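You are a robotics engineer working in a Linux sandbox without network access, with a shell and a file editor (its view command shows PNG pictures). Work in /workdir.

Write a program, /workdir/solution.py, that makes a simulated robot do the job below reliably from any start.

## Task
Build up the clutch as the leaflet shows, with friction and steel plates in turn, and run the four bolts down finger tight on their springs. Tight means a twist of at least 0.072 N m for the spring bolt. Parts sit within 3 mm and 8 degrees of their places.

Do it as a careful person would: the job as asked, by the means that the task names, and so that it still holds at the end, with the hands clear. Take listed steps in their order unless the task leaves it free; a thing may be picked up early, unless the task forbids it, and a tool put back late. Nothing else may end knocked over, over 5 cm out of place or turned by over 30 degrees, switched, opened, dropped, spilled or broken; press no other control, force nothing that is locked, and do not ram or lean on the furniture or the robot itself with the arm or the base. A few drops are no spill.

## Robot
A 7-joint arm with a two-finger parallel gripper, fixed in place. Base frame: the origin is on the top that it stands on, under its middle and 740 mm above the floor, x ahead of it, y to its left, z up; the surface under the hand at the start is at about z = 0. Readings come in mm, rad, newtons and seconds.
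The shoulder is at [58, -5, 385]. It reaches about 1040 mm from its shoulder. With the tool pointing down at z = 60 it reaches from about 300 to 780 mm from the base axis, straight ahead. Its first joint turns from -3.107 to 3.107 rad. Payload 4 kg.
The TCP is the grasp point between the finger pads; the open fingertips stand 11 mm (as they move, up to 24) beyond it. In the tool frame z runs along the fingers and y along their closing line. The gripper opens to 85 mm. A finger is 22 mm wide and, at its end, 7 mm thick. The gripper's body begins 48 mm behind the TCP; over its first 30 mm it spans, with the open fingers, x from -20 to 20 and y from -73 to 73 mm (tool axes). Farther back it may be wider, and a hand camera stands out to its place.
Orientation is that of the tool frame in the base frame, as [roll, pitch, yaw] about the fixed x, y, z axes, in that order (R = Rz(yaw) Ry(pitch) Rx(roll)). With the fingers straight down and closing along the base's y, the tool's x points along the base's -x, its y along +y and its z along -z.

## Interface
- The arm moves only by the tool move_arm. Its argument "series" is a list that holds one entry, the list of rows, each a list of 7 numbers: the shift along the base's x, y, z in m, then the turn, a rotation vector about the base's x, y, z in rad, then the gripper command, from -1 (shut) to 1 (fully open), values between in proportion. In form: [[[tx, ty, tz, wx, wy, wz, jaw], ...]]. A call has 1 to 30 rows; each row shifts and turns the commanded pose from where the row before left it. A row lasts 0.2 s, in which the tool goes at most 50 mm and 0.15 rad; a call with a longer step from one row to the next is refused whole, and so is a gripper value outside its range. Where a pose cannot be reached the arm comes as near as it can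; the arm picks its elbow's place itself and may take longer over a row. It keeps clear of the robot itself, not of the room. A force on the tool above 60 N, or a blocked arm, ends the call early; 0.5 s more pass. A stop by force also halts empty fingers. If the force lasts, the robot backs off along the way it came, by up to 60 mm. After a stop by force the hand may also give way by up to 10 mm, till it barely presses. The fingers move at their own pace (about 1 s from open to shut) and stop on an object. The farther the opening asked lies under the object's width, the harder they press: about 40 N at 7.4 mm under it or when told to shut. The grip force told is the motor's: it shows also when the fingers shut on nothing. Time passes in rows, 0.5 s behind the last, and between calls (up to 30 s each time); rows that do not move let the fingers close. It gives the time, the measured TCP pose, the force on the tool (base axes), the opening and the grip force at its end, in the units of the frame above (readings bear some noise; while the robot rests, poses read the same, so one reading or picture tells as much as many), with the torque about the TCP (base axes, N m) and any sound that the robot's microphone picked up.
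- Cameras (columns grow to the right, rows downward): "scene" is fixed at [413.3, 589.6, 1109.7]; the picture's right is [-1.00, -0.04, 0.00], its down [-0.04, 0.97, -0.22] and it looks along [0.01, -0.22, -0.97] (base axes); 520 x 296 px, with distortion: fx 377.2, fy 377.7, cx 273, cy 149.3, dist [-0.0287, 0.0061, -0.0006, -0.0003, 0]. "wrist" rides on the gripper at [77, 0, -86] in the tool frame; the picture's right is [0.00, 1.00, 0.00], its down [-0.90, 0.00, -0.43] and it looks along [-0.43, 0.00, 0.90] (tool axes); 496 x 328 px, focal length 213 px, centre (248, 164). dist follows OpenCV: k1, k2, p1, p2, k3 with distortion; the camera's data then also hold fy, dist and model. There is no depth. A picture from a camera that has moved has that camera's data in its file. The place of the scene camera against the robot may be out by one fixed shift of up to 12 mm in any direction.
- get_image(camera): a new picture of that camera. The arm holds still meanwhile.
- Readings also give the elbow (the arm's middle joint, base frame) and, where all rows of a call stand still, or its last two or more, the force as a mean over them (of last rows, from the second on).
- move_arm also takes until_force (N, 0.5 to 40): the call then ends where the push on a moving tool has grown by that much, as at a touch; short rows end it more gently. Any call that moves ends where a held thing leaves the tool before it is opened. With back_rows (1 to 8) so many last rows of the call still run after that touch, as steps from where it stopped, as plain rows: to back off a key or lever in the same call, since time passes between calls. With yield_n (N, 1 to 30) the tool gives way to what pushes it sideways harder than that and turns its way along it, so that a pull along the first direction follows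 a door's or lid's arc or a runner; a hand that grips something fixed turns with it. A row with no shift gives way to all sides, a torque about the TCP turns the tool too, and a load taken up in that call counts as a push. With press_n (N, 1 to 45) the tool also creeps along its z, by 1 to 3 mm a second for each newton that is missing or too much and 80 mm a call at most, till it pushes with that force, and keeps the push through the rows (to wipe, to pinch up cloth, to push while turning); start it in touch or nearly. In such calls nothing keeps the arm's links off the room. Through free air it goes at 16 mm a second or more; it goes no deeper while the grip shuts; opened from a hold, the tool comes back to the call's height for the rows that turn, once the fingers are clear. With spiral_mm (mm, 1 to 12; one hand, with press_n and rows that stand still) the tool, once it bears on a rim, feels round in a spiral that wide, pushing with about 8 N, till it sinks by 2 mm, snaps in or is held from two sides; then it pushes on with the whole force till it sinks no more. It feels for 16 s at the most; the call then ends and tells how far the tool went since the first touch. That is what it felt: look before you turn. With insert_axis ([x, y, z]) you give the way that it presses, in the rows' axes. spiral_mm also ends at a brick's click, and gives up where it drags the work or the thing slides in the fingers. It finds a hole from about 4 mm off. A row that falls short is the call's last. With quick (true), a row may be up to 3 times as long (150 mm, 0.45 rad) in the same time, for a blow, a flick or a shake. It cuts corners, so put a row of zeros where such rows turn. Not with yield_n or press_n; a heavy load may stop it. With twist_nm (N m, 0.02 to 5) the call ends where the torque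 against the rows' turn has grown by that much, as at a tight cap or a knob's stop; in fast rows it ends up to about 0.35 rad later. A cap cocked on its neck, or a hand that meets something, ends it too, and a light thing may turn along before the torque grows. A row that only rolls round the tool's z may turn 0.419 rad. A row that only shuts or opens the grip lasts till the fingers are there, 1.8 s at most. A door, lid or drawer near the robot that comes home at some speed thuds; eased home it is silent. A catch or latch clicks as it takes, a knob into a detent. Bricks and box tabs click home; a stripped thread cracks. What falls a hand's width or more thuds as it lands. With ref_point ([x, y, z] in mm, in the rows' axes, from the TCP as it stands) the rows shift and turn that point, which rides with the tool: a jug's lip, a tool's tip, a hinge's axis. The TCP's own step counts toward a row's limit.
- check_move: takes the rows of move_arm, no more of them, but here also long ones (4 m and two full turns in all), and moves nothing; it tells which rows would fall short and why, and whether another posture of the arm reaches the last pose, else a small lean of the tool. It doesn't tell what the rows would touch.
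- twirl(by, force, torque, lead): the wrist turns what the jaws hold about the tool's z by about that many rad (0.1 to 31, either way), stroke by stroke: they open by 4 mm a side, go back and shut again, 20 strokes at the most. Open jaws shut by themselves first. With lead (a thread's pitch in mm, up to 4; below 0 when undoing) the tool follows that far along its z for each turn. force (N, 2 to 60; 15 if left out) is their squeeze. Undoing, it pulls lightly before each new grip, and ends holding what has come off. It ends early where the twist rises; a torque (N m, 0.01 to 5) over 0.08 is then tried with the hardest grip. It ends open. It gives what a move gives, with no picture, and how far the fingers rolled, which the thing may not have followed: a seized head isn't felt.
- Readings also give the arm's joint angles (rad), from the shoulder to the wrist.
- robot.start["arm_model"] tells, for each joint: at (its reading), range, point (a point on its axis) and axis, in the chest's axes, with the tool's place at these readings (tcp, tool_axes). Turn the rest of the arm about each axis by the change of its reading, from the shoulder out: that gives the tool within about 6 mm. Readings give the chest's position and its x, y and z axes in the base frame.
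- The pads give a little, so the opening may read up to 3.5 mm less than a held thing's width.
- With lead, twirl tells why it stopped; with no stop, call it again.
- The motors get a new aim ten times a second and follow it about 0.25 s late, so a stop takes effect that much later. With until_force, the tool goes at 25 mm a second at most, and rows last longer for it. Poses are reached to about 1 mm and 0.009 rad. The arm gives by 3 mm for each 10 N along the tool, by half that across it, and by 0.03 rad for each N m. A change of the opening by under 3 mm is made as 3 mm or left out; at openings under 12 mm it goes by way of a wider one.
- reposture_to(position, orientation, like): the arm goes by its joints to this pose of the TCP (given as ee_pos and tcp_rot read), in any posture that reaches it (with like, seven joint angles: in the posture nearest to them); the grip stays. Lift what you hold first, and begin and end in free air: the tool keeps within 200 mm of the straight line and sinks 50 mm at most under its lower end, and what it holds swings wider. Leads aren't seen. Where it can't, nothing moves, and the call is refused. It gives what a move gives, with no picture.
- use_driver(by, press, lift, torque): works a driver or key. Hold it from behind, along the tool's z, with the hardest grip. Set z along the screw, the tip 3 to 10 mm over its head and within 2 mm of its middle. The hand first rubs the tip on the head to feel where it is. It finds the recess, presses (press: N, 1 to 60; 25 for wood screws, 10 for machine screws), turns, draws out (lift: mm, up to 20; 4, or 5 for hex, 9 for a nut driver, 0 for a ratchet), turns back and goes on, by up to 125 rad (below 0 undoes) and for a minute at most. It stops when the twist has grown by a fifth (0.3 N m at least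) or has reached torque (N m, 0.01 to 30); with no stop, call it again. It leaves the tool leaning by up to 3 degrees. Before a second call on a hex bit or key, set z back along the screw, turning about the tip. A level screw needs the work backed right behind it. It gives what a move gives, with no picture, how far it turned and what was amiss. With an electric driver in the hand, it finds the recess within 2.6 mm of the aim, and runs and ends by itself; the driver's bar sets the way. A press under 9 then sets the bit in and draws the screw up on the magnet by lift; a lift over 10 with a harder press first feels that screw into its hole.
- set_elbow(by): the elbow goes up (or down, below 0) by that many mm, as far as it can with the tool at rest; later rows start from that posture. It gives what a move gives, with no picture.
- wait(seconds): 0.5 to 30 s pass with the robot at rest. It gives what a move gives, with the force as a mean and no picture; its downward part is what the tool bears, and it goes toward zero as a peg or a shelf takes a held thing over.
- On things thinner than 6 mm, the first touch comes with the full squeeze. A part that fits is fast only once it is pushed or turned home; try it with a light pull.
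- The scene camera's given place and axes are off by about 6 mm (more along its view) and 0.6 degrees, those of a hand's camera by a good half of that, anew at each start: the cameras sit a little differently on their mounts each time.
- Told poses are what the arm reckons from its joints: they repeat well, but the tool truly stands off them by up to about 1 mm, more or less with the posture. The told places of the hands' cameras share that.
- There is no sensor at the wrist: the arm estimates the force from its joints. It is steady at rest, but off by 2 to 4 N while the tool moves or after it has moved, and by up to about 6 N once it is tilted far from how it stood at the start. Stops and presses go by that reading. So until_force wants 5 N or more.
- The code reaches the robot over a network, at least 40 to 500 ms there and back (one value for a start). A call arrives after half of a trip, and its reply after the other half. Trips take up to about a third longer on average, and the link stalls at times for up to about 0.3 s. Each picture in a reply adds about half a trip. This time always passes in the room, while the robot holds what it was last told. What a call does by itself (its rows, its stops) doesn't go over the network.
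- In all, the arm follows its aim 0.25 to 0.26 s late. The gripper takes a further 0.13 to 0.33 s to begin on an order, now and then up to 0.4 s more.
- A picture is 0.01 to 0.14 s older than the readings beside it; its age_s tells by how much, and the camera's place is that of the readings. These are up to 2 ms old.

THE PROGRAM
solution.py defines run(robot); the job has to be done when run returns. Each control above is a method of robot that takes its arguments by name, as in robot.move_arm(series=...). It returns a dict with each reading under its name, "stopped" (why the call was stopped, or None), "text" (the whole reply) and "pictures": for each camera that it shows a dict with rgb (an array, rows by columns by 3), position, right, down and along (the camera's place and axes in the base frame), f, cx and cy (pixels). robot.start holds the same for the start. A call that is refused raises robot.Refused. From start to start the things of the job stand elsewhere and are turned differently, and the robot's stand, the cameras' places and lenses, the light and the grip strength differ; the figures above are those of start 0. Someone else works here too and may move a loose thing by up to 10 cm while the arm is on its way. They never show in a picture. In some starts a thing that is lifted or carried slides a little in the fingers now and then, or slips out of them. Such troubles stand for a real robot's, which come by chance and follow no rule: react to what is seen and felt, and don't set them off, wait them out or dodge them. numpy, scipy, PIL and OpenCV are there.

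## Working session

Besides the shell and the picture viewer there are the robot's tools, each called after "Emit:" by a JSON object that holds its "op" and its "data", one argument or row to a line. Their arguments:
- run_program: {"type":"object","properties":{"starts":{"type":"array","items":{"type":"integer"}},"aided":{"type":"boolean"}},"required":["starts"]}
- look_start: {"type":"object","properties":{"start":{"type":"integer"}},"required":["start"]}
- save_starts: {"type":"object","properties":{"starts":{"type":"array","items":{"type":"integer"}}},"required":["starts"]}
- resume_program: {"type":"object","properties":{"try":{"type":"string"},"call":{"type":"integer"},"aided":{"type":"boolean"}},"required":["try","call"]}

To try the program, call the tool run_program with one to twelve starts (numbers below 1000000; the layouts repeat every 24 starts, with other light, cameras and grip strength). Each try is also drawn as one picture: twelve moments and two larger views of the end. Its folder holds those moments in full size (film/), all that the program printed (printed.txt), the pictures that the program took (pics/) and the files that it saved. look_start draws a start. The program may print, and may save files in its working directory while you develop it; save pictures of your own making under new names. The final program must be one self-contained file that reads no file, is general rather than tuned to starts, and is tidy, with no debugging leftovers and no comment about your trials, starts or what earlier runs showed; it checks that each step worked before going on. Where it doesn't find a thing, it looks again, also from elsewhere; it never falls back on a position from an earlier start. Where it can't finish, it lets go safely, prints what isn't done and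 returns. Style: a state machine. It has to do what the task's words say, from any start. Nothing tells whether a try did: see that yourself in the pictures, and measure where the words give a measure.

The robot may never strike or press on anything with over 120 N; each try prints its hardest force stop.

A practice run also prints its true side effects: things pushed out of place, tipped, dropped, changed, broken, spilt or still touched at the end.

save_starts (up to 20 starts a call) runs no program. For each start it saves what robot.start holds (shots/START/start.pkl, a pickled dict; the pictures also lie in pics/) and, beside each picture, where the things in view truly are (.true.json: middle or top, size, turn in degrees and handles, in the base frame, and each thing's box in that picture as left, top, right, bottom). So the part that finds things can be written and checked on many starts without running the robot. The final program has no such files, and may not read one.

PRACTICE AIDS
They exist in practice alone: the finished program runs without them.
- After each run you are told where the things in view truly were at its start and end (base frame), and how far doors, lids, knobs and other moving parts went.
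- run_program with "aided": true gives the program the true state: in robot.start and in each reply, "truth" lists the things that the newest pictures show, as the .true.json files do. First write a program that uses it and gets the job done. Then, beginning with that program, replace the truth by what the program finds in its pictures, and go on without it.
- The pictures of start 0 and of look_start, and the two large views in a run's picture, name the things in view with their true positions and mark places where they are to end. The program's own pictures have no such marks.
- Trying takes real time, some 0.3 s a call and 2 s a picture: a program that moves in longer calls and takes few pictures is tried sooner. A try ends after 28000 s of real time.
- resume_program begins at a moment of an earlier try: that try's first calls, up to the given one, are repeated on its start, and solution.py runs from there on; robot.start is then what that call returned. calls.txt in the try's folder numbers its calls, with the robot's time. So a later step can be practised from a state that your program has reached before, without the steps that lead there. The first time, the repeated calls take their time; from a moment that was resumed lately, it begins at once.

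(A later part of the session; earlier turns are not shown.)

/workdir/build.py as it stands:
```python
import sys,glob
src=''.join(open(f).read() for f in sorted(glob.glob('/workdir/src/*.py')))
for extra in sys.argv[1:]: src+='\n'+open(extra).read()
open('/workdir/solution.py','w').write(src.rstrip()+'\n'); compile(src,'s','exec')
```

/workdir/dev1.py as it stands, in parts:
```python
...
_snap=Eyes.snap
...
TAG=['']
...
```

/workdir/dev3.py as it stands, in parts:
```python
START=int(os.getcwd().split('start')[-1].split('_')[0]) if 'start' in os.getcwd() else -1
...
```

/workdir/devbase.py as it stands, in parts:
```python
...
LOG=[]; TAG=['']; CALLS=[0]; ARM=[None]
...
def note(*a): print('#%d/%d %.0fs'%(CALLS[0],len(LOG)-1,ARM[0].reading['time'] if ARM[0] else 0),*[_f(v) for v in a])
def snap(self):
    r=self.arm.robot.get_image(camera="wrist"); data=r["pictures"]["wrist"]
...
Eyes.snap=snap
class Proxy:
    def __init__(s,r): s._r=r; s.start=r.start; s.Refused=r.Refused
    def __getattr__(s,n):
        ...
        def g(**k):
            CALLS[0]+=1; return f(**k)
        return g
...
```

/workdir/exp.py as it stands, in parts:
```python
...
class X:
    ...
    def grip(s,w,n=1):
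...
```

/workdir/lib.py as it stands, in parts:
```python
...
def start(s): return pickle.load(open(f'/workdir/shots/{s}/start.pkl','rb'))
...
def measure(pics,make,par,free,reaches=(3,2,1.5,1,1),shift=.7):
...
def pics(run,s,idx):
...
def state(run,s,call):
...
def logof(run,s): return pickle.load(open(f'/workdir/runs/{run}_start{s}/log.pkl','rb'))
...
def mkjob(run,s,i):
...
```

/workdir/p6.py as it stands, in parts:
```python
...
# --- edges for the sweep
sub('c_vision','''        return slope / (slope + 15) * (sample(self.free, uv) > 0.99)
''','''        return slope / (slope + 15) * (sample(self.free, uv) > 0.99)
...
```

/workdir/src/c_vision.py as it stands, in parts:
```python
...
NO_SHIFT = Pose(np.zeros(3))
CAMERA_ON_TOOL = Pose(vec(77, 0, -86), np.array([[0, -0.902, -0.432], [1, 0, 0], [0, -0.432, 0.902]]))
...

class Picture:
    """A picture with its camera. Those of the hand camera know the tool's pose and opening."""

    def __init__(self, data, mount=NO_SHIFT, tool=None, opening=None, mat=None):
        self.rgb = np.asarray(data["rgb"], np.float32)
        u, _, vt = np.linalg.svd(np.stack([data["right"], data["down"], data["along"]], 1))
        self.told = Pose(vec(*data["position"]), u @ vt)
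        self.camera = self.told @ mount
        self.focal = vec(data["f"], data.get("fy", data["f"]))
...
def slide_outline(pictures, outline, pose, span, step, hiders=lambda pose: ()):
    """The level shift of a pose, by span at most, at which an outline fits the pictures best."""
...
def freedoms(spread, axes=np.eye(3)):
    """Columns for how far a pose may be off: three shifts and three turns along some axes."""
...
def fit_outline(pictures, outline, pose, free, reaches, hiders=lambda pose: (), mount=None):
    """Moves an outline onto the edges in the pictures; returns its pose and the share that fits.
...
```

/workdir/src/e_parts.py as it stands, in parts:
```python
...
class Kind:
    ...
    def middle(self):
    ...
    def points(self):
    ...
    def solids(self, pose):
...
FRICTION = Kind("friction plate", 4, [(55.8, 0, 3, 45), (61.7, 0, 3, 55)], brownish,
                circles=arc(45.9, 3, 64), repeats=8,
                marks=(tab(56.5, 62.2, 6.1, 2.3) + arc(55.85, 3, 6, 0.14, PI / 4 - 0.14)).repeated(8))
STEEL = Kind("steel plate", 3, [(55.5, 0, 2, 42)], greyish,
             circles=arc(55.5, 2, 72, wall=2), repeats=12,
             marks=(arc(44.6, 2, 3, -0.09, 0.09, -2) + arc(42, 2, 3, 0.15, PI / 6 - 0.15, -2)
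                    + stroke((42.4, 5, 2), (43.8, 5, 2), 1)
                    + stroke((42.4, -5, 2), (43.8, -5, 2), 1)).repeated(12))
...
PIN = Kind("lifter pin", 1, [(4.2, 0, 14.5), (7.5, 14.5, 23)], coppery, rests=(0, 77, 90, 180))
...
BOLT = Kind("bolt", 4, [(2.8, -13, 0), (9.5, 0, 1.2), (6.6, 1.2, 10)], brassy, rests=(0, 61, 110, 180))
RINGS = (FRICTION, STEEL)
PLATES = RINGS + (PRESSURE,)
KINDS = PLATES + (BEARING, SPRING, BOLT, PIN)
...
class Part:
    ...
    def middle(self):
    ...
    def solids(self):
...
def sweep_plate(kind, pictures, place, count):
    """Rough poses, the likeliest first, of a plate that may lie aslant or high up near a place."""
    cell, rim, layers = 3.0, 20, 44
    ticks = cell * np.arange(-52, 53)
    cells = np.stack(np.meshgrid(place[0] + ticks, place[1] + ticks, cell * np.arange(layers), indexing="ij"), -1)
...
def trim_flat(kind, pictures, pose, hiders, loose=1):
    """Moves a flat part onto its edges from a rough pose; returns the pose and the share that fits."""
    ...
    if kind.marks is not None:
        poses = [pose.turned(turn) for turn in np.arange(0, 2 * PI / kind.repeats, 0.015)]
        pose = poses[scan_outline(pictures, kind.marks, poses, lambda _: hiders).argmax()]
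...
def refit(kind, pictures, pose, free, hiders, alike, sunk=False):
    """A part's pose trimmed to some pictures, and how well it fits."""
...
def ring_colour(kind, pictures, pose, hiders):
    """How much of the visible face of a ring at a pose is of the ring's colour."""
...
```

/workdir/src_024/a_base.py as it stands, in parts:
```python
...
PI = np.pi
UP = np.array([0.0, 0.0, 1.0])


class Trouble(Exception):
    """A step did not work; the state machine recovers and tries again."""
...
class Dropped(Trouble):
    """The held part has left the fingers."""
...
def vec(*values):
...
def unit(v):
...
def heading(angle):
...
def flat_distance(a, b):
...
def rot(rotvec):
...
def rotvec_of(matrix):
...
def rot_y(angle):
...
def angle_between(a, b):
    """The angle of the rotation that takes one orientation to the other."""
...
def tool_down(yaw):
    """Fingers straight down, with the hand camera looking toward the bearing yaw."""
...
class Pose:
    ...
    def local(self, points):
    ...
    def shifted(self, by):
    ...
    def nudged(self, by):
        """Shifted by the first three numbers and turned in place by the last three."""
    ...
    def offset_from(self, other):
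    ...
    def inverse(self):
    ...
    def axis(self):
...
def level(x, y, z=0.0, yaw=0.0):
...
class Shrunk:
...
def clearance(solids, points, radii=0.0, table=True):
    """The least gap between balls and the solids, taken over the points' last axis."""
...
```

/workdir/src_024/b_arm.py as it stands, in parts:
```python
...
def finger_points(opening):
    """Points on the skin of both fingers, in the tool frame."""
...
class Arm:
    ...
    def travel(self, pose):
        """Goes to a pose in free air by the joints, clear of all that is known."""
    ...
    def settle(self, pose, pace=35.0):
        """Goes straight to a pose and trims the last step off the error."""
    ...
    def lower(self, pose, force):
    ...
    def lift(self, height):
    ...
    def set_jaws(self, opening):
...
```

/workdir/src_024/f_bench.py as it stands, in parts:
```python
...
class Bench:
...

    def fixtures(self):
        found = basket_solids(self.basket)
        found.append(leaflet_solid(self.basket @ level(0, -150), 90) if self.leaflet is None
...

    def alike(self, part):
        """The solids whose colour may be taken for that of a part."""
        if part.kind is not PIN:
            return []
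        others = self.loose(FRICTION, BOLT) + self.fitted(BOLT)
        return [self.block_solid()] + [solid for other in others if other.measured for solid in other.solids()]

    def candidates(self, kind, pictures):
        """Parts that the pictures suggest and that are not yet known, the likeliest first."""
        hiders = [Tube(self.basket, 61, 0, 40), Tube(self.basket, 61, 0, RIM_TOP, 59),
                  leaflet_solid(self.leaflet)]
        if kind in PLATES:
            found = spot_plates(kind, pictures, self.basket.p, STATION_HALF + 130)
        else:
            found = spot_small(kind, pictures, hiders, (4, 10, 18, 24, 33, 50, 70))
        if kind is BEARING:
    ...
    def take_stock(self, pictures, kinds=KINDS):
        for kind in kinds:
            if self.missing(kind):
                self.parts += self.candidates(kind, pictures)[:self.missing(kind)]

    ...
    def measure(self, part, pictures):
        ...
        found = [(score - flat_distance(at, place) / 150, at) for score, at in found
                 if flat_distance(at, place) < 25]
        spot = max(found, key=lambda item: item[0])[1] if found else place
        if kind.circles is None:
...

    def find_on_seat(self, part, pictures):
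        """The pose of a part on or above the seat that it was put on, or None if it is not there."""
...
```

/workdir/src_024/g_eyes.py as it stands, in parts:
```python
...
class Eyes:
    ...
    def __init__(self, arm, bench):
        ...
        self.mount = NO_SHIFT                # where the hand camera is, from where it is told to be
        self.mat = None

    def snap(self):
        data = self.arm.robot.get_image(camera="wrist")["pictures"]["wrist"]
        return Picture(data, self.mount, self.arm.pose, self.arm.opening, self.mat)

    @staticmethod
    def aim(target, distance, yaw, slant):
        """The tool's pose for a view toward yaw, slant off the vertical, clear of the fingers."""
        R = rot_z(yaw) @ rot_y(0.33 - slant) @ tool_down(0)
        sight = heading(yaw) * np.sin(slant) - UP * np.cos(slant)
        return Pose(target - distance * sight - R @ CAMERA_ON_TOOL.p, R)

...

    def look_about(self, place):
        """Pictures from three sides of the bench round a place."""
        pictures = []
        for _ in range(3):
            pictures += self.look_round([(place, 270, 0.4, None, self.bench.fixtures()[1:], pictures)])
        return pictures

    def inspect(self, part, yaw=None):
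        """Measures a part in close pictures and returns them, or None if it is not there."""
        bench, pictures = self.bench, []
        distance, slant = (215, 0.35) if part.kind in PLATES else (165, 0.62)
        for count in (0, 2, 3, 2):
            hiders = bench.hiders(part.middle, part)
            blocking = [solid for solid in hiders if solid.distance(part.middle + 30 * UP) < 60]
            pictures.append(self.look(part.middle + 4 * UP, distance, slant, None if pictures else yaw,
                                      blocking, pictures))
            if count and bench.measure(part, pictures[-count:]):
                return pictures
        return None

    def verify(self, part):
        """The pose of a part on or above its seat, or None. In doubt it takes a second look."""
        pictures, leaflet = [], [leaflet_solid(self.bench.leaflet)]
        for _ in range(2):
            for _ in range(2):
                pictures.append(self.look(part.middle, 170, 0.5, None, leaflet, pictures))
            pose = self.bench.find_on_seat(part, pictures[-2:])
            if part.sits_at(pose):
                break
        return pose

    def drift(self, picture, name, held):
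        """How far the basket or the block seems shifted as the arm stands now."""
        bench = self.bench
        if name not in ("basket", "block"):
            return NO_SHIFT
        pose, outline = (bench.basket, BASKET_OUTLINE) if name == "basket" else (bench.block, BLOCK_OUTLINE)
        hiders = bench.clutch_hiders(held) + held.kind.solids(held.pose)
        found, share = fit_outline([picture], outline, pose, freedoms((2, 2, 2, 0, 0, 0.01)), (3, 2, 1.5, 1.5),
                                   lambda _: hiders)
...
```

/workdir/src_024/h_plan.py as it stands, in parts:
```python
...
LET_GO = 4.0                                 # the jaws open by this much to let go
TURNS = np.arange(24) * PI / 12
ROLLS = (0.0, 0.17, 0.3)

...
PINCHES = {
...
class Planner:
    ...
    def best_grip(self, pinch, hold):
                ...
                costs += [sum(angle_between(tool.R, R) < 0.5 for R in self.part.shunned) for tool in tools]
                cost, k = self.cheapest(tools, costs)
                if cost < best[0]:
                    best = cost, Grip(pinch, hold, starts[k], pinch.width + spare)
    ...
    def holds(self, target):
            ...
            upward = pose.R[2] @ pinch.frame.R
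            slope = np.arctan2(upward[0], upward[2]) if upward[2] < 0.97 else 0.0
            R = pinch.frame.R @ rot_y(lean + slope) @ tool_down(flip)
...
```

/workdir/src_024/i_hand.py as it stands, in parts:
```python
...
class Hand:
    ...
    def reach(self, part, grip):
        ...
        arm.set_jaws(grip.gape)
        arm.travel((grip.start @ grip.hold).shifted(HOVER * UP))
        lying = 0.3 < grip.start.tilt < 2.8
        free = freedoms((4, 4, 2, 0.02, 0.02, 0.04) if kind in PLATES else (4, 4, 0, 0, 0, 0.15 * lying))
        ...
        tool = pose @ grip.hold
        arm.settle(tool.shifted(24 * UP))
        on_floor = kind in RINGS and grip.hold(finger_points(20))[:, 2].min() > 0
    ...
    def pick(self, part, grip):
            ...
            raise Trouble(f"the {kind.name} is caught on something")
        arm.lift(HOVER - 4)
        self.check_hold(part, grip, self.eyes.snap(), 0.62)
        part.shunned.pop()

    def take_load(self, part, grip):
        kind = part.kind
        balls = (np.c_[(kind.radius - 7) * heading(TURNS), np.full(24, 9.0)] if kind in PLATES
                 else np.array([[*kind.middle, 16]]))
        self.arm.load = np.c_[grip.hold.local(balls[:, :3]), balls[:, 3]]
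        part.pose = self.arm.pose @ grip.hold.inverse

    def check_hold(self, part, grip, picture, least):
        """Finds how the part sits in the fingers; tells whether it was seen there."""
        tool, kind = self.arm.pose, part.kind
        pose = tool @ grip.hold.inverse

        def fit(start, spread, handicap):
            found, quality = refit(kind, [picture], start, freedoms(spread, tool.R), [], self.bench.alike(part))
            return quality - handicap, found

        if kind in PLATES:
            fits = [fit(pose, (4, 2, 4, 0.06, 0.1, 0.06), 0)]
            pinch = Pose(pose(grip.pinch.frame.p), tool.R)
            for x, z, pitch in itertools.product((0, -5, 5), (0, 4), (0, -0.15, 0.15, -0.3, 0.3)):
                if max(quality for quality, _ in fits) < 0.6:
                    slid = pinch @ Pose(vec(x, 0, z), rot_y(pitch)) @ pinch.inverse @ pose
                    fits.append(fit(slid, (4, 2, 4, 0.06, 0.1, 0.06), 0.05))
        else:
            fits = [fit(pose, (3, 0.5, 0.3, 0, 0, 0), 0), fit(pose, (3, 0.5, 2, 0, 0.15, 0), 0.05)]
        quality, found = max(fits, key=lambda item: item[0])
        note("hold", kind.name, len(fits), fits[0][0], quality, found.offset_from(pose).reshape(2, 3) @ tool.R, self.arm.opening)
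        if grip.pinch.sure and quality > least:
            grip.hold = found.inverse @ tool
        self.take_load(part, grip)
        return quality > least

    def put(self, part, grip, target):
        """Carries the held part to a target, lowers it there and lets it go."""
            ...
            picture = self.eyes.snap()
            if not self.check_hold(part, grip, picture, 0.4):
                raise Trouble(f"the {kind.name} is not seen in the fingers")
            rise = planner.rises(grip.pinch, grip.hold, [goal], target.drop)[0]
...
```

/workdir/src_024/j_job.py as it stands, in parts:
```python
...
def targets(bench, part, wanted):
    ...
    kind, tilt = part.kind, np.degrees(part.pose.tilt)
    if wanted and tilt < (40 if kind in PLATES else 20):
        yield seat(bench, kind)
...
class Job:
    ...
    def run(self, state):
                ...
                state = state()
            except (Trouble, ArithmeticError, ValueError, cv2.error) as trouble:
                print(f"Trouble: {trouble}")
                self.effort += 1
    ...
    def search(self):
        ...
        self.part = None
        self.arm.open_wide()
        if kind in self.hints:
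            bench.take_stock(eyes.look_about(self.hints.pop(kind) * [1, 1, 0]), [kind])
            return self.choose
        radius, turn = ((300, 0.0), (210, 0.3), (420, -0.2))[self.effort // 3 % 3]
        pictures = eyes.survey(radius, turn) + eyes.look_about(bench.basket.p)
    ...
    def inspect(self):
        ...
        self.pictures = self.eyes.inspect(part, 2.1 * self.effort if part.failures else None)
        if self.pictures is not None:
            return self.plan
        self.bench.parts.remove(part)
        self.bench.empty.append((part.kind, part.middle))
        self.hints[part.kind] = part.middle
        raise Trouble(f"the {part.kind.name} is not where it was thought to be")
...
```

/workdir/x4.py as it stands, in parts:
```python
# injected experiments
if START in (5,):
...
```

View /workdir/v/a.png

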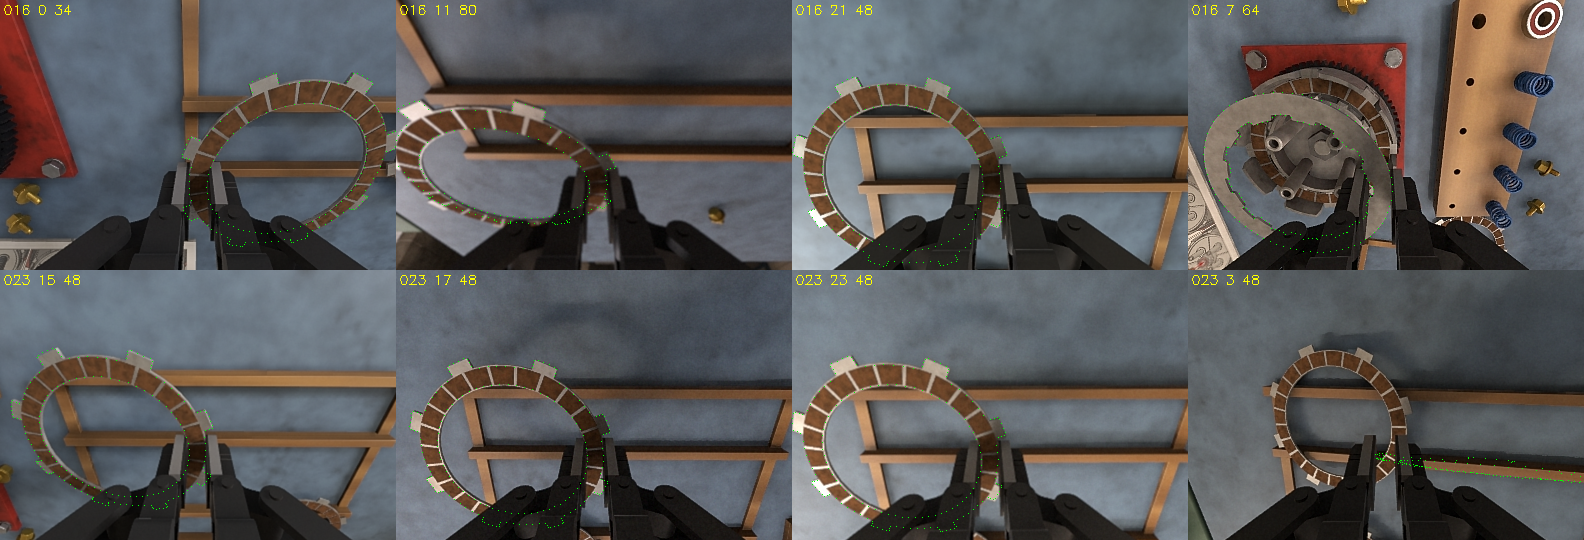

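```bash
cd /workdir && cat > t31.py <<'E'
exec(open('lib.py').read())
import re
D=[]
for run,s in [('023',s) for s in (2,3,5,13,15,17,23)]+[('016',s) for s in (0,1,7,11,21)]:
    T=[l for l in open(f'runs/{run}_start{s}/printed.txt') if re.search(' hold (friction|steel)',l)]
    for l in [T[k] for k in (0,3,8,9,10) if k<len(T)]:
        i=int(l.split('/')[1].split()[0]); kind=FRICTION if 'friction' in l else STEEL
        p,=pics(run,s,[i]); tool=p.tool; out=[]
        for flip,lean,z,roll in itertools.product((0,PI),np.arange(-30,31,7.5),(14,17,20,23),(0,.12)):
            pinch=wall_pinch(49.7,PI/8,1.5,11.7,0,roll)
            R=pinch.frame.R@rot_y(np.radians(lean))@tool_down(flip); hold=Pose(pinch.frame.p+R@(0,0,-z),R); pose=tool@hold.inverse
            if ring_colour(kind,[p],pose,[])<.45: continue
            f,q=trim_flat(kind,[p],pose,[]); out.append((q,f))
        if not out: continue
        q,f=max(out,key=lambda o:o[0])
        if q>.6: D.append((run,s,i,kind.name,f.p,f.R,q))
pickle.dump(D,open('hold.pkl','wb')); print(len(D))
for run,s,i,k,p,R,q in D:
    t=pics(run,s,[i])[0].tool; c=t.local(p); n=R[:,2]@t.R; print(s,i,k[:3],round(q,2),c.round(1),n.round(2),end=' | ')
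E
python t31.py
```

```text
48
2 16 fri 0.84 [  1.1 -50.2  17. ] [-0.09  0.   -1.  ] | 2 24 ste 0.77 [ -0.2 -48.3  16.9] [ 0.  0. -1.] | 2 44 fri 0.8 [  0.  -50.9  17.5] [ 0.08  0.01 -1.  ] | 2 45 fri 0.73 [  0.2 -51.   17.5] [ 0.08  0.   -1.  ] | 2 51 ste 0.69 [-0.8 47.6 19. ] [-0.26 -0.01 -0.97] | 3 20 fri 0.8 [  0.9 -51.4  17.8] [-0.08  0.   -1.  ] | 3 28 ste 0.77 [  0.4 -48.2  18.1] [-0.  0. -1.] | 3 52 fri 0.84 [ -1.  -49.9  26.8] [ 0.17 -0.17 -0.97] | 3 53 fri 0.74 [ -0.8 -49.3  25.8] [ 0.17 -0.17 -0.97] | 5 20 fri 0.83 [  0.2 -50.7  17.4] [ 0.09  0.   -1.  ] | 5 28 ste 0.76 [  0.3 -47.5  17.3] [-0. -0. -1.] | 5 55 ste 0.67 [ 0.8 48.5 18. ] [-0.34  0.   -0.94] | 13 21 fri 0.61 [  0.4 -51.4  18.7] [-0.12  0.02 -0.99] | 13 29 ste 0.79 [ -0.1 -47.8  16.7] [ 0.  0. -1.] | 13 56 ste 0.6 [ 1.  48.8 19.6] [-0.51  0.01 -0.86] | 15 20 fri 0.83 [  1.6 -50.7  18.6] [-0.09 -0.   -1.  ] | 15 28 ste 0.71 [  0.3 -47.4  17.3] [ 0.01 -0.   -1.  ] | 15 48 fri 0.84 [  2.  -50.1  24.6] [-0.09 -0.09 -0.99] | 15 56 fri 0.78 [  0.4 -50.2  17.9] [ 0.08 -0.01 -1.  ] | 15 57 fri 0.8 [  0.4 -50.6  17.8] [ 0.09 -0.01 -1.  ] | 17 20 fri 0.88 [ -0.6 -49.5  16.9] [-0.08 -0.   -1.  ] | 17 28 ste 0.77 [  0.7 -48.3  17.6] [ 0.01 -0.   -1.  ] | 17 48 fri 0.77 [  1.3 -51.9  16. ] [ 0.08  0.   -1.  ] | 17 49 fri 0.82 [  0.4 -50.3  18.4] [ 0.08  0.   -1.  ] | 17 55 ste 0.76 [ 1.7 48.1 18.9] [-0.42 -0.   -0.91] | 23 20 fri 0.89 [  0.3 -50.1  16.7] [-0.09 -0.   -1.  ] | 23 28 ste 0.71 [  0.8 -48.5  17.1] [ 0.  0. -1.] | 23 48 fri 0.77 [  1.  -52.2  14.8] [ 0.06 -0.01 -1.  ] | 23 49 fri 0.82 [  0.6 -50.7  19.1] [ 0.06 -0.   -1.  ] | 23 55 ste 0.74 [ 0.7 48.1 18.9] [-0.26 -0.   -0.97] | 0 20 fri 0.76 [-0.1 49.9 18.6] [-0.08 -0.   -1.  ] | 0 28 ste 0.66 [ 0.4 47.9 17.5] [-0.18 -0.   -0.98] | 0 48 fri 0.79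 [ 0.1 50.2 18.8] [ 0.  0. -1.] | 0 49 fri 0.74 [-0.5 50.2 19.4] [-0. -0. -1.] | 0 55 ste 0.71 [  0.7 -48.5  17.4] [ 0. -0. -1.] | 1 21 fri 0.72 [  0.  -51.6  18.4] [-0.09 -0.01 -1.  ] | 1 29 ste 0.73 [  0.1 -48.8  17.2] [ 0. -0. -1.] | 7 20 fri 0.74 [  1.  -50.6  19. ] [-0.17  0.01 -0.99] | 7 35 ste 0.72 [  1.8 -46.5  16.6] [ 0.   -0.01 -1.  ] | 7 50 ste 0.71 [ -0.3 -48.3  18. ] [-0.17  0.   -0.98] | 7 57 fri 0.77 [  1.5 -49.9  16.8] [-0.26 -0.   -0.97] | 11 31 ste 0.69 [ 0.9 48.3 16.6] [-0.25 -0.01 -0.97] | 11 55 ste 0.79 [ 1.1 48.2 19.5] [-0.    0.06 -1.  ] | 11 63 fri 0.64 [-0.1 52.4 17.2] [-0.09  0.03 -1.  ] | 21 20 fri 0.79 [-0.5 49.7 17.9] [-0.09 -0.01 -1.  ] | 21 28 ste 0.78 [  0.8 -48.6  17.3] [-0.  0. -1.] | 21 48 fri 0.63 [  1.7 -51.7  16.3] [ 0.14 -0.01 -0.99] | 21 55 ste 0.78 [ 0.3 47.5 19. ] [-0.25 -0.   -0.97] | 
```

```bash
cd /workdir && python - <<'E'
exec(open('lib.py').read())
for s in (17,23,2):
    L=logof('023',s); st=start(s) if os.path.exists(f'shots/{s}') else None
    M=[]
    for l in L:
        d=l['data']; u,_,vt=np.linalg.svd(np.stack([d['right'],d['down'],d['along']],1)); M.append(Pose(*l['tool']).inverse@Pose(vec(*d['position']),u@vt))
    P=np.array([m.p for m in M]); med=np.median(P,0); print(s,med,rotvec_of(M[5].R@CAMERA_ON_TOOL.R.T),[k for k in L[0]['data']])
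    T={}
    for l,p in zip(L,P): T.setdefault(l['tag'][0],[]).append(np.linalg.norm(p-med))
    print({k:np.percentile(v,[50,90,100]).round(1).tolist() for k,v in T.items()})
    print([(i,(P[i]-med).round(1).tolist()) for i in range(len(L)) if np.linalg.norm(P[i]-med)>1.2][:10])
E
```

```text
17 [ 76.99720501   0.3049516  -86.7682162 ] [ 0.00217141  0.00162115 -0.00014673] ['position', 'right', 'down', 'along', 'f', 'cx', 'cy', 'age_s']
{'learn': [0.8, 1.0, 1.1], 'inspect': [0.6, 1.0, 1.7], 'pick': [0.6, 1.0, 3.1], 'put': [0.7, 1.0, 1.3], 'check': [0.6, 0.9, 1.1], 'tighten': [0.5, 1.1, 1.3], 'finish': [0.9, 0.9, 0.9]}
[(20, [-1.0, 0.5, -0.7]), (33, [-1.2, -0.9, 0.2]), (48, [1.1, -1.5, -2.5]), (63, [0.5, -1.2, -0.3]), (108, [-1.2, 0.3, -0.2]), (118, [-0.2, -1.4, -0.3]), (123, [-1.7, -0.1, 0.2]), (126, [-1.1, 0.2, -0.6]), (178, [-0.4, 1.3, -0.3])]
23 [ 76.93818364   0.18511442 -86.73527277] [ 0.00001072  0.00091552 -0.00040383] ['position', 'right', 'down', 'along', 'f', 'cx', 'cy', 'age_s']
{'learn': [0.7, 0.8, 0.9], 'inspect': [0.6, 0.9, 1.3], 'pick': [0.6, 0.8, 3.8], 'put': [0.6, 0.9, 1.0], 'check': [0.5, 0.7, 0.8], 'tighten': [0.6, 0.6, 0.6]}
[(34, [0.3, -0.8, -1.1]), (48, [0.9, -1.5, -3.4]), (224, [-1.2, 0.2, 0.0])]
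2 [ 76.76948793  -0.25871577 -86.62240741] [0.00150688 0.0020442  0.00060259] ['position', 'right', 'down', 'along', 'f', 'cx', 'cy', 'age_s']
{'learn': [0.5, 0.9, 1.0], 'inspect': [0.5, 0.7, 1.0], 'pick': [0.5, 0.9, 1.6], 'put': [0.5, 0.7, 0.8], 'check': [0.5, 0.7, 1.1], 'search': [0.5, 0.7, 0.7], 'tighten': [0.4, 0.6, 0.7], 'finish': [0.5, 0.5, 0.5]}
[(30, [-0.1, 1.4, -0.8]), (172, [0.6, 1.1, -0.0])]
```

```bash
cd /workdir && cat > t32.py <<'E'
exec(open('lib.py').read())
for s in sorted(int(x) for x in os.listdir('shots') if x.isdigit())[:8]:
    st=start(s); t=Pose(vec(*st['ee_pos']),Rotation.from_euler('xyz',st['tcp_rot']).as_matrix()); m=t.inverse@Picture(st['pictures']['wrist']).told
    print(s,m.p.round(2),rotvec_of(m.R@CAMERA_ON_TOOL.R.T).round(4),st['pictures']['wrist']['f'])
D=pickle.load(open('hold.pkl','rb')); rng=np.random.default_rng(0); K={k.name:k for k in KINDS}
PP={(run,s,i):pics(run,s,[i])[0] for run,s,i,*_ in D}
def A(kind,p,s): return refit(kind,[p],s,freedoms((4,2,4,.06,.1,.06),p.tool.R),[],[])
def Bf(kind,p,s): return fit_outline([p],kind.outline,s,freedoms((4,2,4,.06,.1,.06),p.tool.R),(10,8,6,5,4,3,2,1.5))
def C(kind,p,s): return trim_flat(kind,[p],s,[])
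def E(kind,p,s):
    s,_=fit_outline([p],kind.circles,s,freedoms((4,2,4,.1,.1,0),p.tool.R),(14,11,8)); return trim_flat(kind,[p],s,[])
for size in (.3,1,2):
  res={}
  for run,s,i,k,p0,R,q in D:
    p=PP[run,s,i]; true=Pose(p0,R); pv=Pose(p.tool((0,0,18)),p.tool.R)
    for t in range(4):
        e=rng.normal(size=6)*vec(3,.5,2,.05,.08,.04)*size; st=pv@Pose(e[:3],rot(e[3:]))@pv.inverse@true
        for f in (A,Bf,C,E):
            fp,fq=f(K[k],p,st); res.setdefault(f.__name__,[]).append(fq>q-.1)
  print(size,{k:round(np.mean(v),2) for k,v in res.items()},np.any(list(res.values()),0).mean())
E
python t32.py
```

```text
0 [ 77.13   0.28 -86.55] [0.0014 0.0017 0.0018] 213.1
1 [ 77.1   0.2 -86.6] [-0.001   0.0025 -0.0008] 213.1
2 [ 76.63   0.66 -86.65] [ 0.0003  0.0029 -0.0004] 213.1
3 [ 76.03  -0.21 -86.55] [-0.0005  0.0038  0.0018] 213.1
4 [ 76.53   0.46 -87.05] [ 0.0007  0.0036 -0.0016] 213.1
5 [ 75.4   -0.67 -84.1 ] [-0.003   0.0034 -0.0016] 213.1
6 [ 77.35  -0.24 -86.59] [-0.0015  0.0032  0.001 ] 213.1
7 [ 76.4    0.37 -86.7 ] [-0.0017  0.0017 -0.0002] 213.1
0.3 {'A': np.float64(0.96), 'Bf': np.float64(0.98), 'C': np.float64(0.83), 'E': np.float64(0.78)} 1.0
1 {'A': np.float64(0.21), 'Bf': np.float64(0.55), 'C': np.float64(0.42), 'E': np.float64(0.57)} 0.71875
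2 {'A': np.float64(0.02), 'Bf': np.float64(0.14), 'C': np.float64(0.16), 'E': np.float64(0.27)} 0.296875
```

```bash
cd /workdir && python - <<'E'
exec(open('lib.py').read())
for s in (5,3,6,9,13):
    L=logof('023',s); M=[]
    for l in L:
        d=l['data']; u,_,vt=np.linalg.svd(np.stack([d['right'],d['down'],d['along']],1)); M.append(Pose(*l['tool']).inverse@Pose(vec(*d['position']),u@vt))
    P=np.array([m.p for m in M]); Rv=np.array([rotvec_of(m.R@CAMERA_ON_TOOL.R.T) for m in M]); print(s,np.median(P,0).round(2),P.std(0).round(2),np.median(Rv,0).round(4),Rv.std(0).round(4))
    # same-pose pictures
    for a,b in zip(L,L[1:]):
        if np.linalg.norm(a['tool'][0]-b['tool'][0])<1.5: print('   ',(a['tool'][0]-b['tool'][0]).round(1),(vec(*a['data']['position'])-b['data']['position']).round(1))
E
```

```text
5 [ 75.42   0.32 -84.04] [0.37 0.34 0.23] [ 0.0008  0.0022 -0.0016] [0.0014 0.0014 0.0007]
    [-0.8  0.6 -0.3] [-115.3    0.7    0. ]
    [0.7 0.4 0.8] [ 18.3 -88.4   0.6]
3 [ 77.05   0.09 -86.75] [0.36 0.42 0.23] [-0.0004  0.0011  0.0004] [0.0012 0.001  0.0007]
    [-0.4  0.9  0.1] [-83.   83.3  -0.4]
    [-0.5  0.3 -0.2] [-77.3  51.   -0.2]
    [ 0.5 -0.7  0.3] [ 91.1 -18.6   0. ]
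    [ 0.5 -1.   0.7] [ 18.4 -90.6   0.4]
    [-0.1  0.2 -0.3] [ 0.3  0.4 -0.4]
    [0.4 0.3 0.5] [-0.1  0.2  0.2]
6 [ 76.36  -0.15 -86.75] [0.49 0.48 0.35] [0.0014 0.0023 0.0007] [0.0016 0.0016 0.0008]
    [ 0.7 -0.7  0.2] [ 76.9 -51.3  -0.1]
    [-1.1  0.1 -0.2] [-77.2  51.5  -0.3]
9 [ 76.65   0.3  -86.63] [0.39 0.34 0.26] [-0.0007  0.0017 -0.0004] [0.0009 0.0011 0.0009]
    [-0.6  0.6 -0.2] [-45.5 107.8  -0.5]
    [-0.5  0.9  0. ] [-44.2 108.6  -0.3]
    [-0.7 -0.9 -0.2] [-18.6 -90.7  -0.4]
    [0.  0.9 0.1] [-50.9  77.7   0. ]
    [ 0.1 -0.5 -0.2] [ 18.3 -90.8  -0.6]
    [0.9 0.3 0.9] [ 90.7 -17.    0.7]
    [-0.9  0.8  0.1] [-37.  104.1   0.4]
    [ 0.4 -0.7  0.2] [ 76.2 -51.2   0.1]
    [ 0.8  0.8 -0.3] [18.9 91.2 -0.6]
    [0.5 0.1 0.4] [-0.3  0.3 -0.2]
    [-0.2  0.   0. ] [0.1 0.1 0.3]
13 [ 76.43  -0.13 -86.69] [0.42 0.42 0.34] [-0.0001  0.0018  0.0006] [0.001  0.0009 0.0009]
    [-0.7 -0.1 -0.3] [-118.4    0.4    0. ]
    [ 0.5 -0.6  0.1] [ 77.  -51.5  -1.3]
    [ 0.7  0.4 -0.7] [91.3 19.  -0.6]
    [-0.3  1.1 -0.1] [-52.   77.5   0.1]
    [ 0.4 -0.1 -0.4] [0.3 0.2 0.3]
```

```bash
cd /workdir && cat > p7.py <<'E'
from sub import *
# tool pose at the time of a picture
sub('c_vision','''class Picture:
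''','''def told_camera(data):
    u, _, vt = np.linalg.svd(np.stack([data["right"], data["down"], data["along"]], 1))
    return Pose(vec(*data["position"]), u @ vt)


class Picture:
''')
sub('c_vision','''        u, _, vt = np.linalg.svd(np.stack([data["right"], data["down"], data["along"]], 1))
        self.told = Pose(vec(*data["position"]), u @ vt)
''','''        self.told = told_camera(data)
''')
between('g_eyes','        self.mat = None\n','    @staticmethod','''        self.mat = None
        self.offsets = []                    # the camera's told places on the tool

    def snap(self):
        """A picture. The tool's pose comes from the camera's, as the last reading may be older."""
        data = self.arm.robot.get_image(camera="wrist")["pictures"]["wrist"]
        camera = told_camera(data)
        self.offsets.append((self.arm.pose.inverse @ camera).offset_from(CAMERA_ON_TOOL))
        tool = camera @ CAMERA_ON_TOOL.nudged(np.median(self.offsets, 0)).inverse
        return Picture(data, self.mount, tool, self.arm.opening, self.mat)

''')
sub('e_parts','np.arange(0, 2 * PI / kind.repeats, 0.015)]','np.arange(-PI / kind.repeats, PI / kind.repeats, 0.015)]')
sub('e_parts','ticks = cell * np.arange(-52, 53)','ticks = cell * np.arange(-58, 59)')
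# look_about, follow_block, inspect
between('g_eyes','    def look_about(','    def verify(','''    def look_about(self, place):
        """Pictures from three sides of the bench round a place."""
        pictures, leaflet = [], [leaflet_solid(self.bench.leaflet)]
        for _ in range(3):
            pictures += self.look_round([(place, 270, 0.4, None, leaflet, pictures)])
        return pictures

    def follow_block(self):
        """Finds the block again, as it is light and may have been pushed."""
        bench = self.bench
        hiders = basket_solids(bench.basket) + [leaflet_solid(bench.leaflet)]
        pictures = self.look_round([(bench.block.p + BLOCK_TOP * UP, 280, 0.2, None, hiders)])
        pose, share = fit_outline(pictures, BLOCK_OUTLINE, bench.block, freedoms((3, 3, 0, 0, 0, 0.03)),
                                  (4, 3, 2, 1.5), lambda _: hiders)
        note("block", share, pose.offset_from(bench.block))
        if share < 0.5:
            pictures += self.survey()
            pose = locate_block(pictures, bench.basket.p, STATION_HALF, hiders) if pictures else None
            note("block anew", pose and pose.offset_from(bench.block))
        if pose is not None:
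            bench.move_block(pose)

    def inspect(self, part, yaw=None):
        """Measures a part in close pictures and returns them, or None if it is not there."""
        bench, pictures = self.bench, []
        distance, slant = (215, 0.35) if part.kind in PLATES else (165, 0.62)
        for count in (0, 2, 3, 2):
            hiders = bench.hiders(part.middle, part)
            blocking = [solid for solid in hiders if solid.distance(part.middle + 30 * UP) < 60]
            target = part.middle + 4 * UP
            while clearance(blocking, target[None] + 15 * UP, table=False) < 0:
                target = target + 10 * UP
            pictures.append(self.look(target, distance, slant, None if pictures else yaw, blocking, pictures))
            if count and bench.measure(part, pictures[-count:]):
                return pictures
        return pictures if part.kind in PLATES and bench.measure_aslant(part, pictures) else None

''')
between('g_eyes','        found, share = fit_outline([picture], outline, pose, freedoms((2, 2, 2',None,'''        for span in (0, 24 if name == "block" else 6):
            start = slide_outline([picture], outline, pose, span, 1.5, lambda _: hiders)
            found, share = fit_outline([picture], outline, start, freedoms((2, 2, 2, 0, 0, 0.01 + span / 400)),
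                                       (3, 2, 1.5, 1.5), lambda _: hiders)
            note("drift", share, found.offset_from(pose))
            if share > 0.45:
                if span and name == "block":
                    bench.move_block(level(*found.p[:2], 0, found.yaw))
                return found @ pose.inverse
        return NO_SHIFT


''')
sub('f_bench','''    def fixtures(self):
''','''    def move_block(self, pose):
        """Takes note of a new place of the block, and of what stands on it."""
        for part in self.loose():
            if not part.measured and self.block_solid().distance(part.middle - 20 * UP) < 0 < part.middle[2] - 15:
                part.pose = pose @ self.block.inverse @ part.pose
        self.block = pose

    def fixtures(self):
''')
between('f_bench','    def alike(self','    def candidates(','''    def alike(self, part):
        """The solids whose colour may be taken for that of a part."""
        kinds = (FRICTION, BOLT) if part.kind is PIN else (part.kind,)
        others = [other for other in self.parts if other.kind in kinds and other is not part and other.measured
                  and not (other.fitted and other.kind in RINGS)]
        return [self.block_solid()] * (part.kind is PIN) + [solid for other in others for solid in other.solids()]

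    def is_another(self, part, place):
        """Whether a place found for a part is that of another of its sort."""
        sort = RINGS if part.kind in RINGS else (part.kind,)
        return any(other is not part and other.kind in sort and (other.measured or part.kind in RINGS)
                   and np.linalg.norm(other.middle - place) < 9 for other in self.parts)

''')
sub('f_bench','''            if self.missing(kind):
''','''            if pictures and self.missing(kind):
''')
sub('f_bench','''                 if flat_distance(at, place) < 25]
''','''                 if flat_distance(at, place) < 25 and (kind in PLATES or not self.is_another(part, at))]
''')
sub('f_bench','''    def find_on_seat(self''','''    def measure_aslant(self, part, pictures):
        """Looks for a plate that leans on something or hangs on the basket; tells whether it is there."""
        kind, best = part.kind, 0.5
        hiders = [Shrunk(solid, 1.5) for solid in self.fixtures()]
        for rough in sweep_plate(kind, pictures, part.middle, 14):
            pose, share = trim_flat(kind, pictures, rough, hiders)
            rim = pose(55 * heading(TURNS) + UP)
            colour = ring_colour(kind, pictures, pose, hiders)
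            note("aslant", share, colour, self.basket.local(pose.p), np.degrees(pose.tilt), clearance(hiders, rim))
            if (share > best and colour > 0.6 and clearance(hiders, rim) > -2.5
                    and not self.is_another(part, pose(kind.middle))):
                part.pose, part.measured, best = pose, True, share
        return best > 0.5

    def find_on_seat(self''')
# planning for tilted plates
sub('h_plan','''TURNS = np.arange(24) * PI / 12
''','')
sub('a_base','''UP = np.array([0.0, 0.0, 1.0])
''','''UP = np.array([0.0, 0.0, 1.0])
TURNS = np.arange(24) * PI / 12
''')
sub('h_plan','if upward[2] < 0.97 else 0.0','if upward[2] < 0.97 and kind not in PLATES else 0.0')
sub('h_plan','''                cost, k = self.cheapest(tools, costs)
                if cost < best[0]:''','''                if kind in PLATES:
                    costs += [3 * max(0, lean_of(tool.R) - lean_of(hold.R) - 0.15) ** 2 for tool in tools]
                cost, k = self.cheapest(tools, costs)
                if cost < best[0]:''')
sub('i_hand','''        arm.travel((grip.start @ grip.hold).shifted(HOVER * UP))
''','''        closing = grip.start.R @ grip.hold.R[:, 1]
        way_up = unit(UP - closing * closing[2])
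        arm.travel((grip.start @ grip.hold).shifted(HOVER * way_up))
''')
sub('i_hand','arm.settle(tool.shifted(24 * UP))','arm.settle(tool.shifted(24 * way_up))')
between('i_hand','        arm.lift(HOVER - 4)\n','    def take_load','''        arm.lift(HOVER - 4)
        taken = grip.hold
        seen = self.check_hold(part, grip, self.eyes.snap(), 0.5 if kind in PLATES else 0.62) > 0.5
        if kind in PLATES and not (seen and angle_between(taken.R, grip.hold.R) < 0.2):
            arm.lower((pose @ taken).shifted(UP), 6)
            part.pose = pose
            self.let_go(grip.gape)
            raise Trouble(f"the {kind.name} has slid in the fingers and is put back")
        part.shunned.pop()

''')
between('i_hand','    def check_hold(','    def put(','''    def check_hold(self, part, grip, picture, least):
        """Finds how the part sits in the fingers; returns how well it is seen there."""
        tool, kind = picture.tool, part.kind
        pose = tool @ grip.hold.inverse

        def fit(spread, handicap):
            found, quality = refit(kind, [picture], pose, freedoms(spread, tool.R), [], self.bench.alike(part))
            return found, quality - handicap

        if kind in PLATES:
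            fits, pivot = [fit((4, 2, 4, 0.06, 0.1, 0.06), 0)], tool @ level(0, 0, 18)
            for pitch, x, z, roll in itertools.product((0, -0.25, 0.25, -0.5, 0.5), (0, -6, 6), (0, 5), (0, -0.12, 0.12)):
                if max(quality for _, quality in fits) < 0.62:
                    slid = pivot @ Pose(vec(x, 0, z), rot(vec(roll, pitch, 0))) @ pivot.inverse @ pose
                    found, quality = trim_flat(kind, [picture], slid, [])
                    fits.append((found, quality - 0.04 - (abs(tool.local(found.p)[1] - tool.local(pose.p)[1]) > 8)))
        else:
            fits = [fit((3, 0.5, 0.3, 0, 0, 0), 0), fit((3, 0.5, 2, 0, 0.15, 0), 0.05)]
        found, quality = max(fits, key=lambda item: item[1])
        note("hold", kind.name, len(fits), fits[0][1], quality, found.offset_from(pose).reshape(2, 3) @ tool.R, self.arm.opening)
        if grip.pinch.sure and quality > least:
            grip.hold = found.inverse @ tool
        self.take_load(part, grip)
        return quality

''')
sub('i_hand','''            if not self.check_hold(part, grip, picture, 0.4):
''','''            quality = self.check_hold(part, grip, picture, 0.43)
            if quality <= 0.43 and (kind in PLATES or quality > 0.1):       # under that, glare has hidden it
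''')
sub('j_job','if wanted and tilt < (40 if kind in PLATES else 20):','if wanted and (kind in PLATES or tilt < 20):')
sub('j_job','''            except (Trouble, ArithmeticError, ValueError, cv2.error) as trouble:
''','''            except Exception as trouble:
''')
sub('j_job','''        self.arm.open_wide()
        if kind in self.hints:
''','''        self.arm.open_wide()
        if kind not in PLATES:
            eyes.follow_block()
        if kind in self.hints:
''')
sub('j_job','''        if self.pictures is not None:
            return self.plan
''','''        if self.pictures is not None:
            if part.failures % 3 == 2 or part.kind is BOLT and 0.3 < part.pose.tilt < 1.5:
                self.eyes.follow_block()
            return self.plan
''')
E
python p7.py && python - <<'E'
s=open('/workdir/devbase.py').read()
a=s.index('def snap(self):'); b=s.index('class Proxy')
s=s[:a]+'''_snap=Eyes.snap; LAST=[None]
def snap(self):
    p=_snap(self); r=LAST[0]; data=r["pictures"]["wrist"]
    LOG.append(dict(data={k:v for k,v in data.items() if k!='rgb'},tool=(p.tool.p,p.tool.R),opening=self.arm.opening,mount=(self.mount.p,self.mount.R),mat=self.mat,truth=r.get('truth'),q=self.arm.joints,time=self.arm.reading['time'],tag=TAG[0],call=CALLS[0]))
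    return p
Eyes.snap=snap
'''+s[b:]
s=s.replace("CALLS[0]+=1; return f(**k)","CALLS[0]+=1; LAST[0]=f(**k); return LAST[0]")
open('/workdir/devbase.py','w').write(s)
E
cat > t33.py <<'E'
exec(open('lib.py').read())
D=pickle.load(open('hold.pkl','rb')); rng=np.random.default_rng(0); K={k.name:k for k in KINDS}
class A: pass
h=Hand(A(),None,Bench(24)); h.take_load=lambda *a:0; h.arm.opening=12
for size in (1,2):
  res=[];t0=time.time()
  for run,s,i,k,p0,R,q in D:
    p=pics(run,s,[i])[0]; true=Pose(p0,R); pv=Pose(p.tool((0,0,18)),p.tool.R)
    e=rng.normal(size=6)*vec(3,.5,2,.05,.08,.04)*size; st=pv@Pose(e[:3],rot(e[3:]))@pv.inverse@true
    g=Grip(PINCHES[K[k]][0],st.inverse@p.tool,st,20); fq=h.check_hold(Part(K[k],st),g,p,.43); f=p.tool@g.hold.inverse
    res.append((fq,np.linalg.norm(f.p-true.p),np.degrees(np.arccos(min(1,f.axis@true.axis)))))
  res=np.array(res); print(size,np.percentile(res,[0,10,50,90,100],axis=0).round(2).T,time.time()-t0)
def note(*a): print(*[np.round(x,2) if not isinstance(x,str) else x for x in a])
B=state('023',18,260); part=B.loose(FRICTION)[0]; part.pose=seat_pose(B,FRICTION)
print(B.measure_aslant(part,pics('023',18,[67,68,69,70])),B.basket.local(part.middle))
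job,L=mkjob('023',18,70); job.part=job.bench.loose(FRICTION)[0]; job.part.pose=part.pose; job.part.measured=True; job.pictures=pics('023',18,[67,68,69,70]); t0=time.time(); job.plan(); g=job.grip; T=g.start@g.hold
print(job.target.name,time.time()-t0,np.degrees(lean_of(T.R)),np.degrees(lean_of(g.hold.R)),B.basket.local(T((0,0,20))),T.R[2])
E
python t33.py
```

```text
1 [[0.56 0.62 0.73 0.79 0.84]
 [0.01 0.01 0.06 1.44 2.11]
 [0.   0.01 0.05 1.11 2.21]] 5.846800804138184
2 [[ 0.31  0.37  0.67  0.79  0.83]
 [ 0.    0.01  0.2  13.55 22.69]
 [ 0.    0.01  0.18 11.05 21.68]] 20.261569261550903
aslant 0.57 0.78 [ 35.74 -42.5   46.97] 40.0 1.77
aslant 0.37 0.53 [ 33.29 -39.54  41.81] 42.52 -0.5
aslant 0.44 0.67 [ 33.91 -41.62  44.33] 34.12 0.27
aslant 0.48 0.72 [ 35.6  -41.53  45.84] 39.36 1.65
aslant 0.43 0.63 [-3.59 80.45 54.97] 53.34 -2.3
aslant 0.53 0.36 [-139.33    6.06   28.94] 45.65 -9.66
aslant 0.38 0.47 [ 40.3  -45.7   43.19] 52.06 -4.83
aslant 0.43 0.61 [16.77 83.35 51.25] 53.49 -5.19
aslant 0.56 0.57 [-138.11   -9.73   29.94] 45.34 -8.15
aslant 0.4 0.51 [ 31.3  -39.91  41.62] 45.18 -3.18
aslant 0.39 0.59 [-20.71  83.79  50.5 ] 53.38 -5.85
aslant 0.31 0.52 [ 34.49 -46.4   57.83] 46.82 9.42
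aslant 0.37 0.49 [ 31.19 -39.36  39.99] 33.17 -3.38
aslant 0.56 0.52 [-133.16   -1.21   35.74] 45.25 -2.62
True [ 36.44125949 -43.16069135  48.12108496]
basket 2.7089502811431885 32.12307242990704 25.000000000000004 [ -7.3842068  -41.80631426  71.75314299] [ 0.00360486 -0.53172744 -0.84690786]
```

```bash
cd /workdir && cat > x6.py <<'E'
# chaos: parts are let fall near the basket
_put=Hand.put; DONE=set(); RNG=np.random.default_rng(START); PATIENCE=14
def put(self,part,grip,target):
    n=len(self.bench.fitted()); arm=self.arm
    if target.name=='basket' and n not in DONE:
        DONE.add(n); plate=part.kind in PLATES
        if RNG.random()<((0.85,0.3)[START%2] if plate else (0.35,0.6)[START%2]):
            _,choice=Planner(arm,self.bench,part).best_goal(grip.pinch,grip.hold,replace(target,drop=target.drop+2.5,lean=target.lean+.2))
            if choice:
                goal=choice[0]; off=heading(RNG.uniform(0,2*PI))*(RNG.uniform(10,100) if plate else RNG.uniform(3,55))
                if plate and self.bench.basket.local(goal.p+off)[1]<-50: off=-off
                low=min(goal(part.kind.points())[:,2].min(),(goal@grip.hold)(finger_points(20))[:,2].min())
                arm.travel((goal@grip.hold).shifted(off+(target.top-low+RNG.uniform(16,40))*UP))
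                note('inject',part.kind.name,self.bench.basket.local(goal.p+off))
                self.let_go(grip.pinch.width+12); arm.set_jaws(0); raise Dropped('injected')
    return _put(self,part,grip,target)
Hand.put=put
_ch=Job.choose
def ch(self):
    if self.arm.reading['time']>3600: note('timeup'); return None
    return _ch(self)
ch.__name__='choose'; Job.choose=ch
E
python mock.py 014 0 2>&1 | tail -5; python build.py devbase.py dev3.py x6.py
```

```text
pre 10 > ben l14 | fri 1 > bas l4 | ste 0 > bas l10 | fri 1 > bas l6 | ste 0 > bas l10 4s| fri 1 > bas l4 | ste 9 > bas l9 | fri 0 > bas l15 | pre 0 > bas l0 | rel 0 > bas l0 | lif 0 > bas l0 | spr 0 > bas l0 | spr 0 > bas l0 | spr 0 > bas l0 | spr 0 > bas l0 | bol 110 > ben l0 4s| bol 110 > ben l10 | bol 61 > blo l20 4s| bol 0 > bas l0 | bol 110 > ben l0 4s| bol 110 > ben l10 | bol 61 > blo l20 4s| bol 0 > bas l0 | bol 110 > ben l0 | bol 61 > blo l20 4s| bol 0 > bas l0 | bol 110 > ben l20 | bol 61 > blo l20 4s| bol 0 > bas l0 | The clutch is built up and its four bolts are finger tight.
calls 590
```

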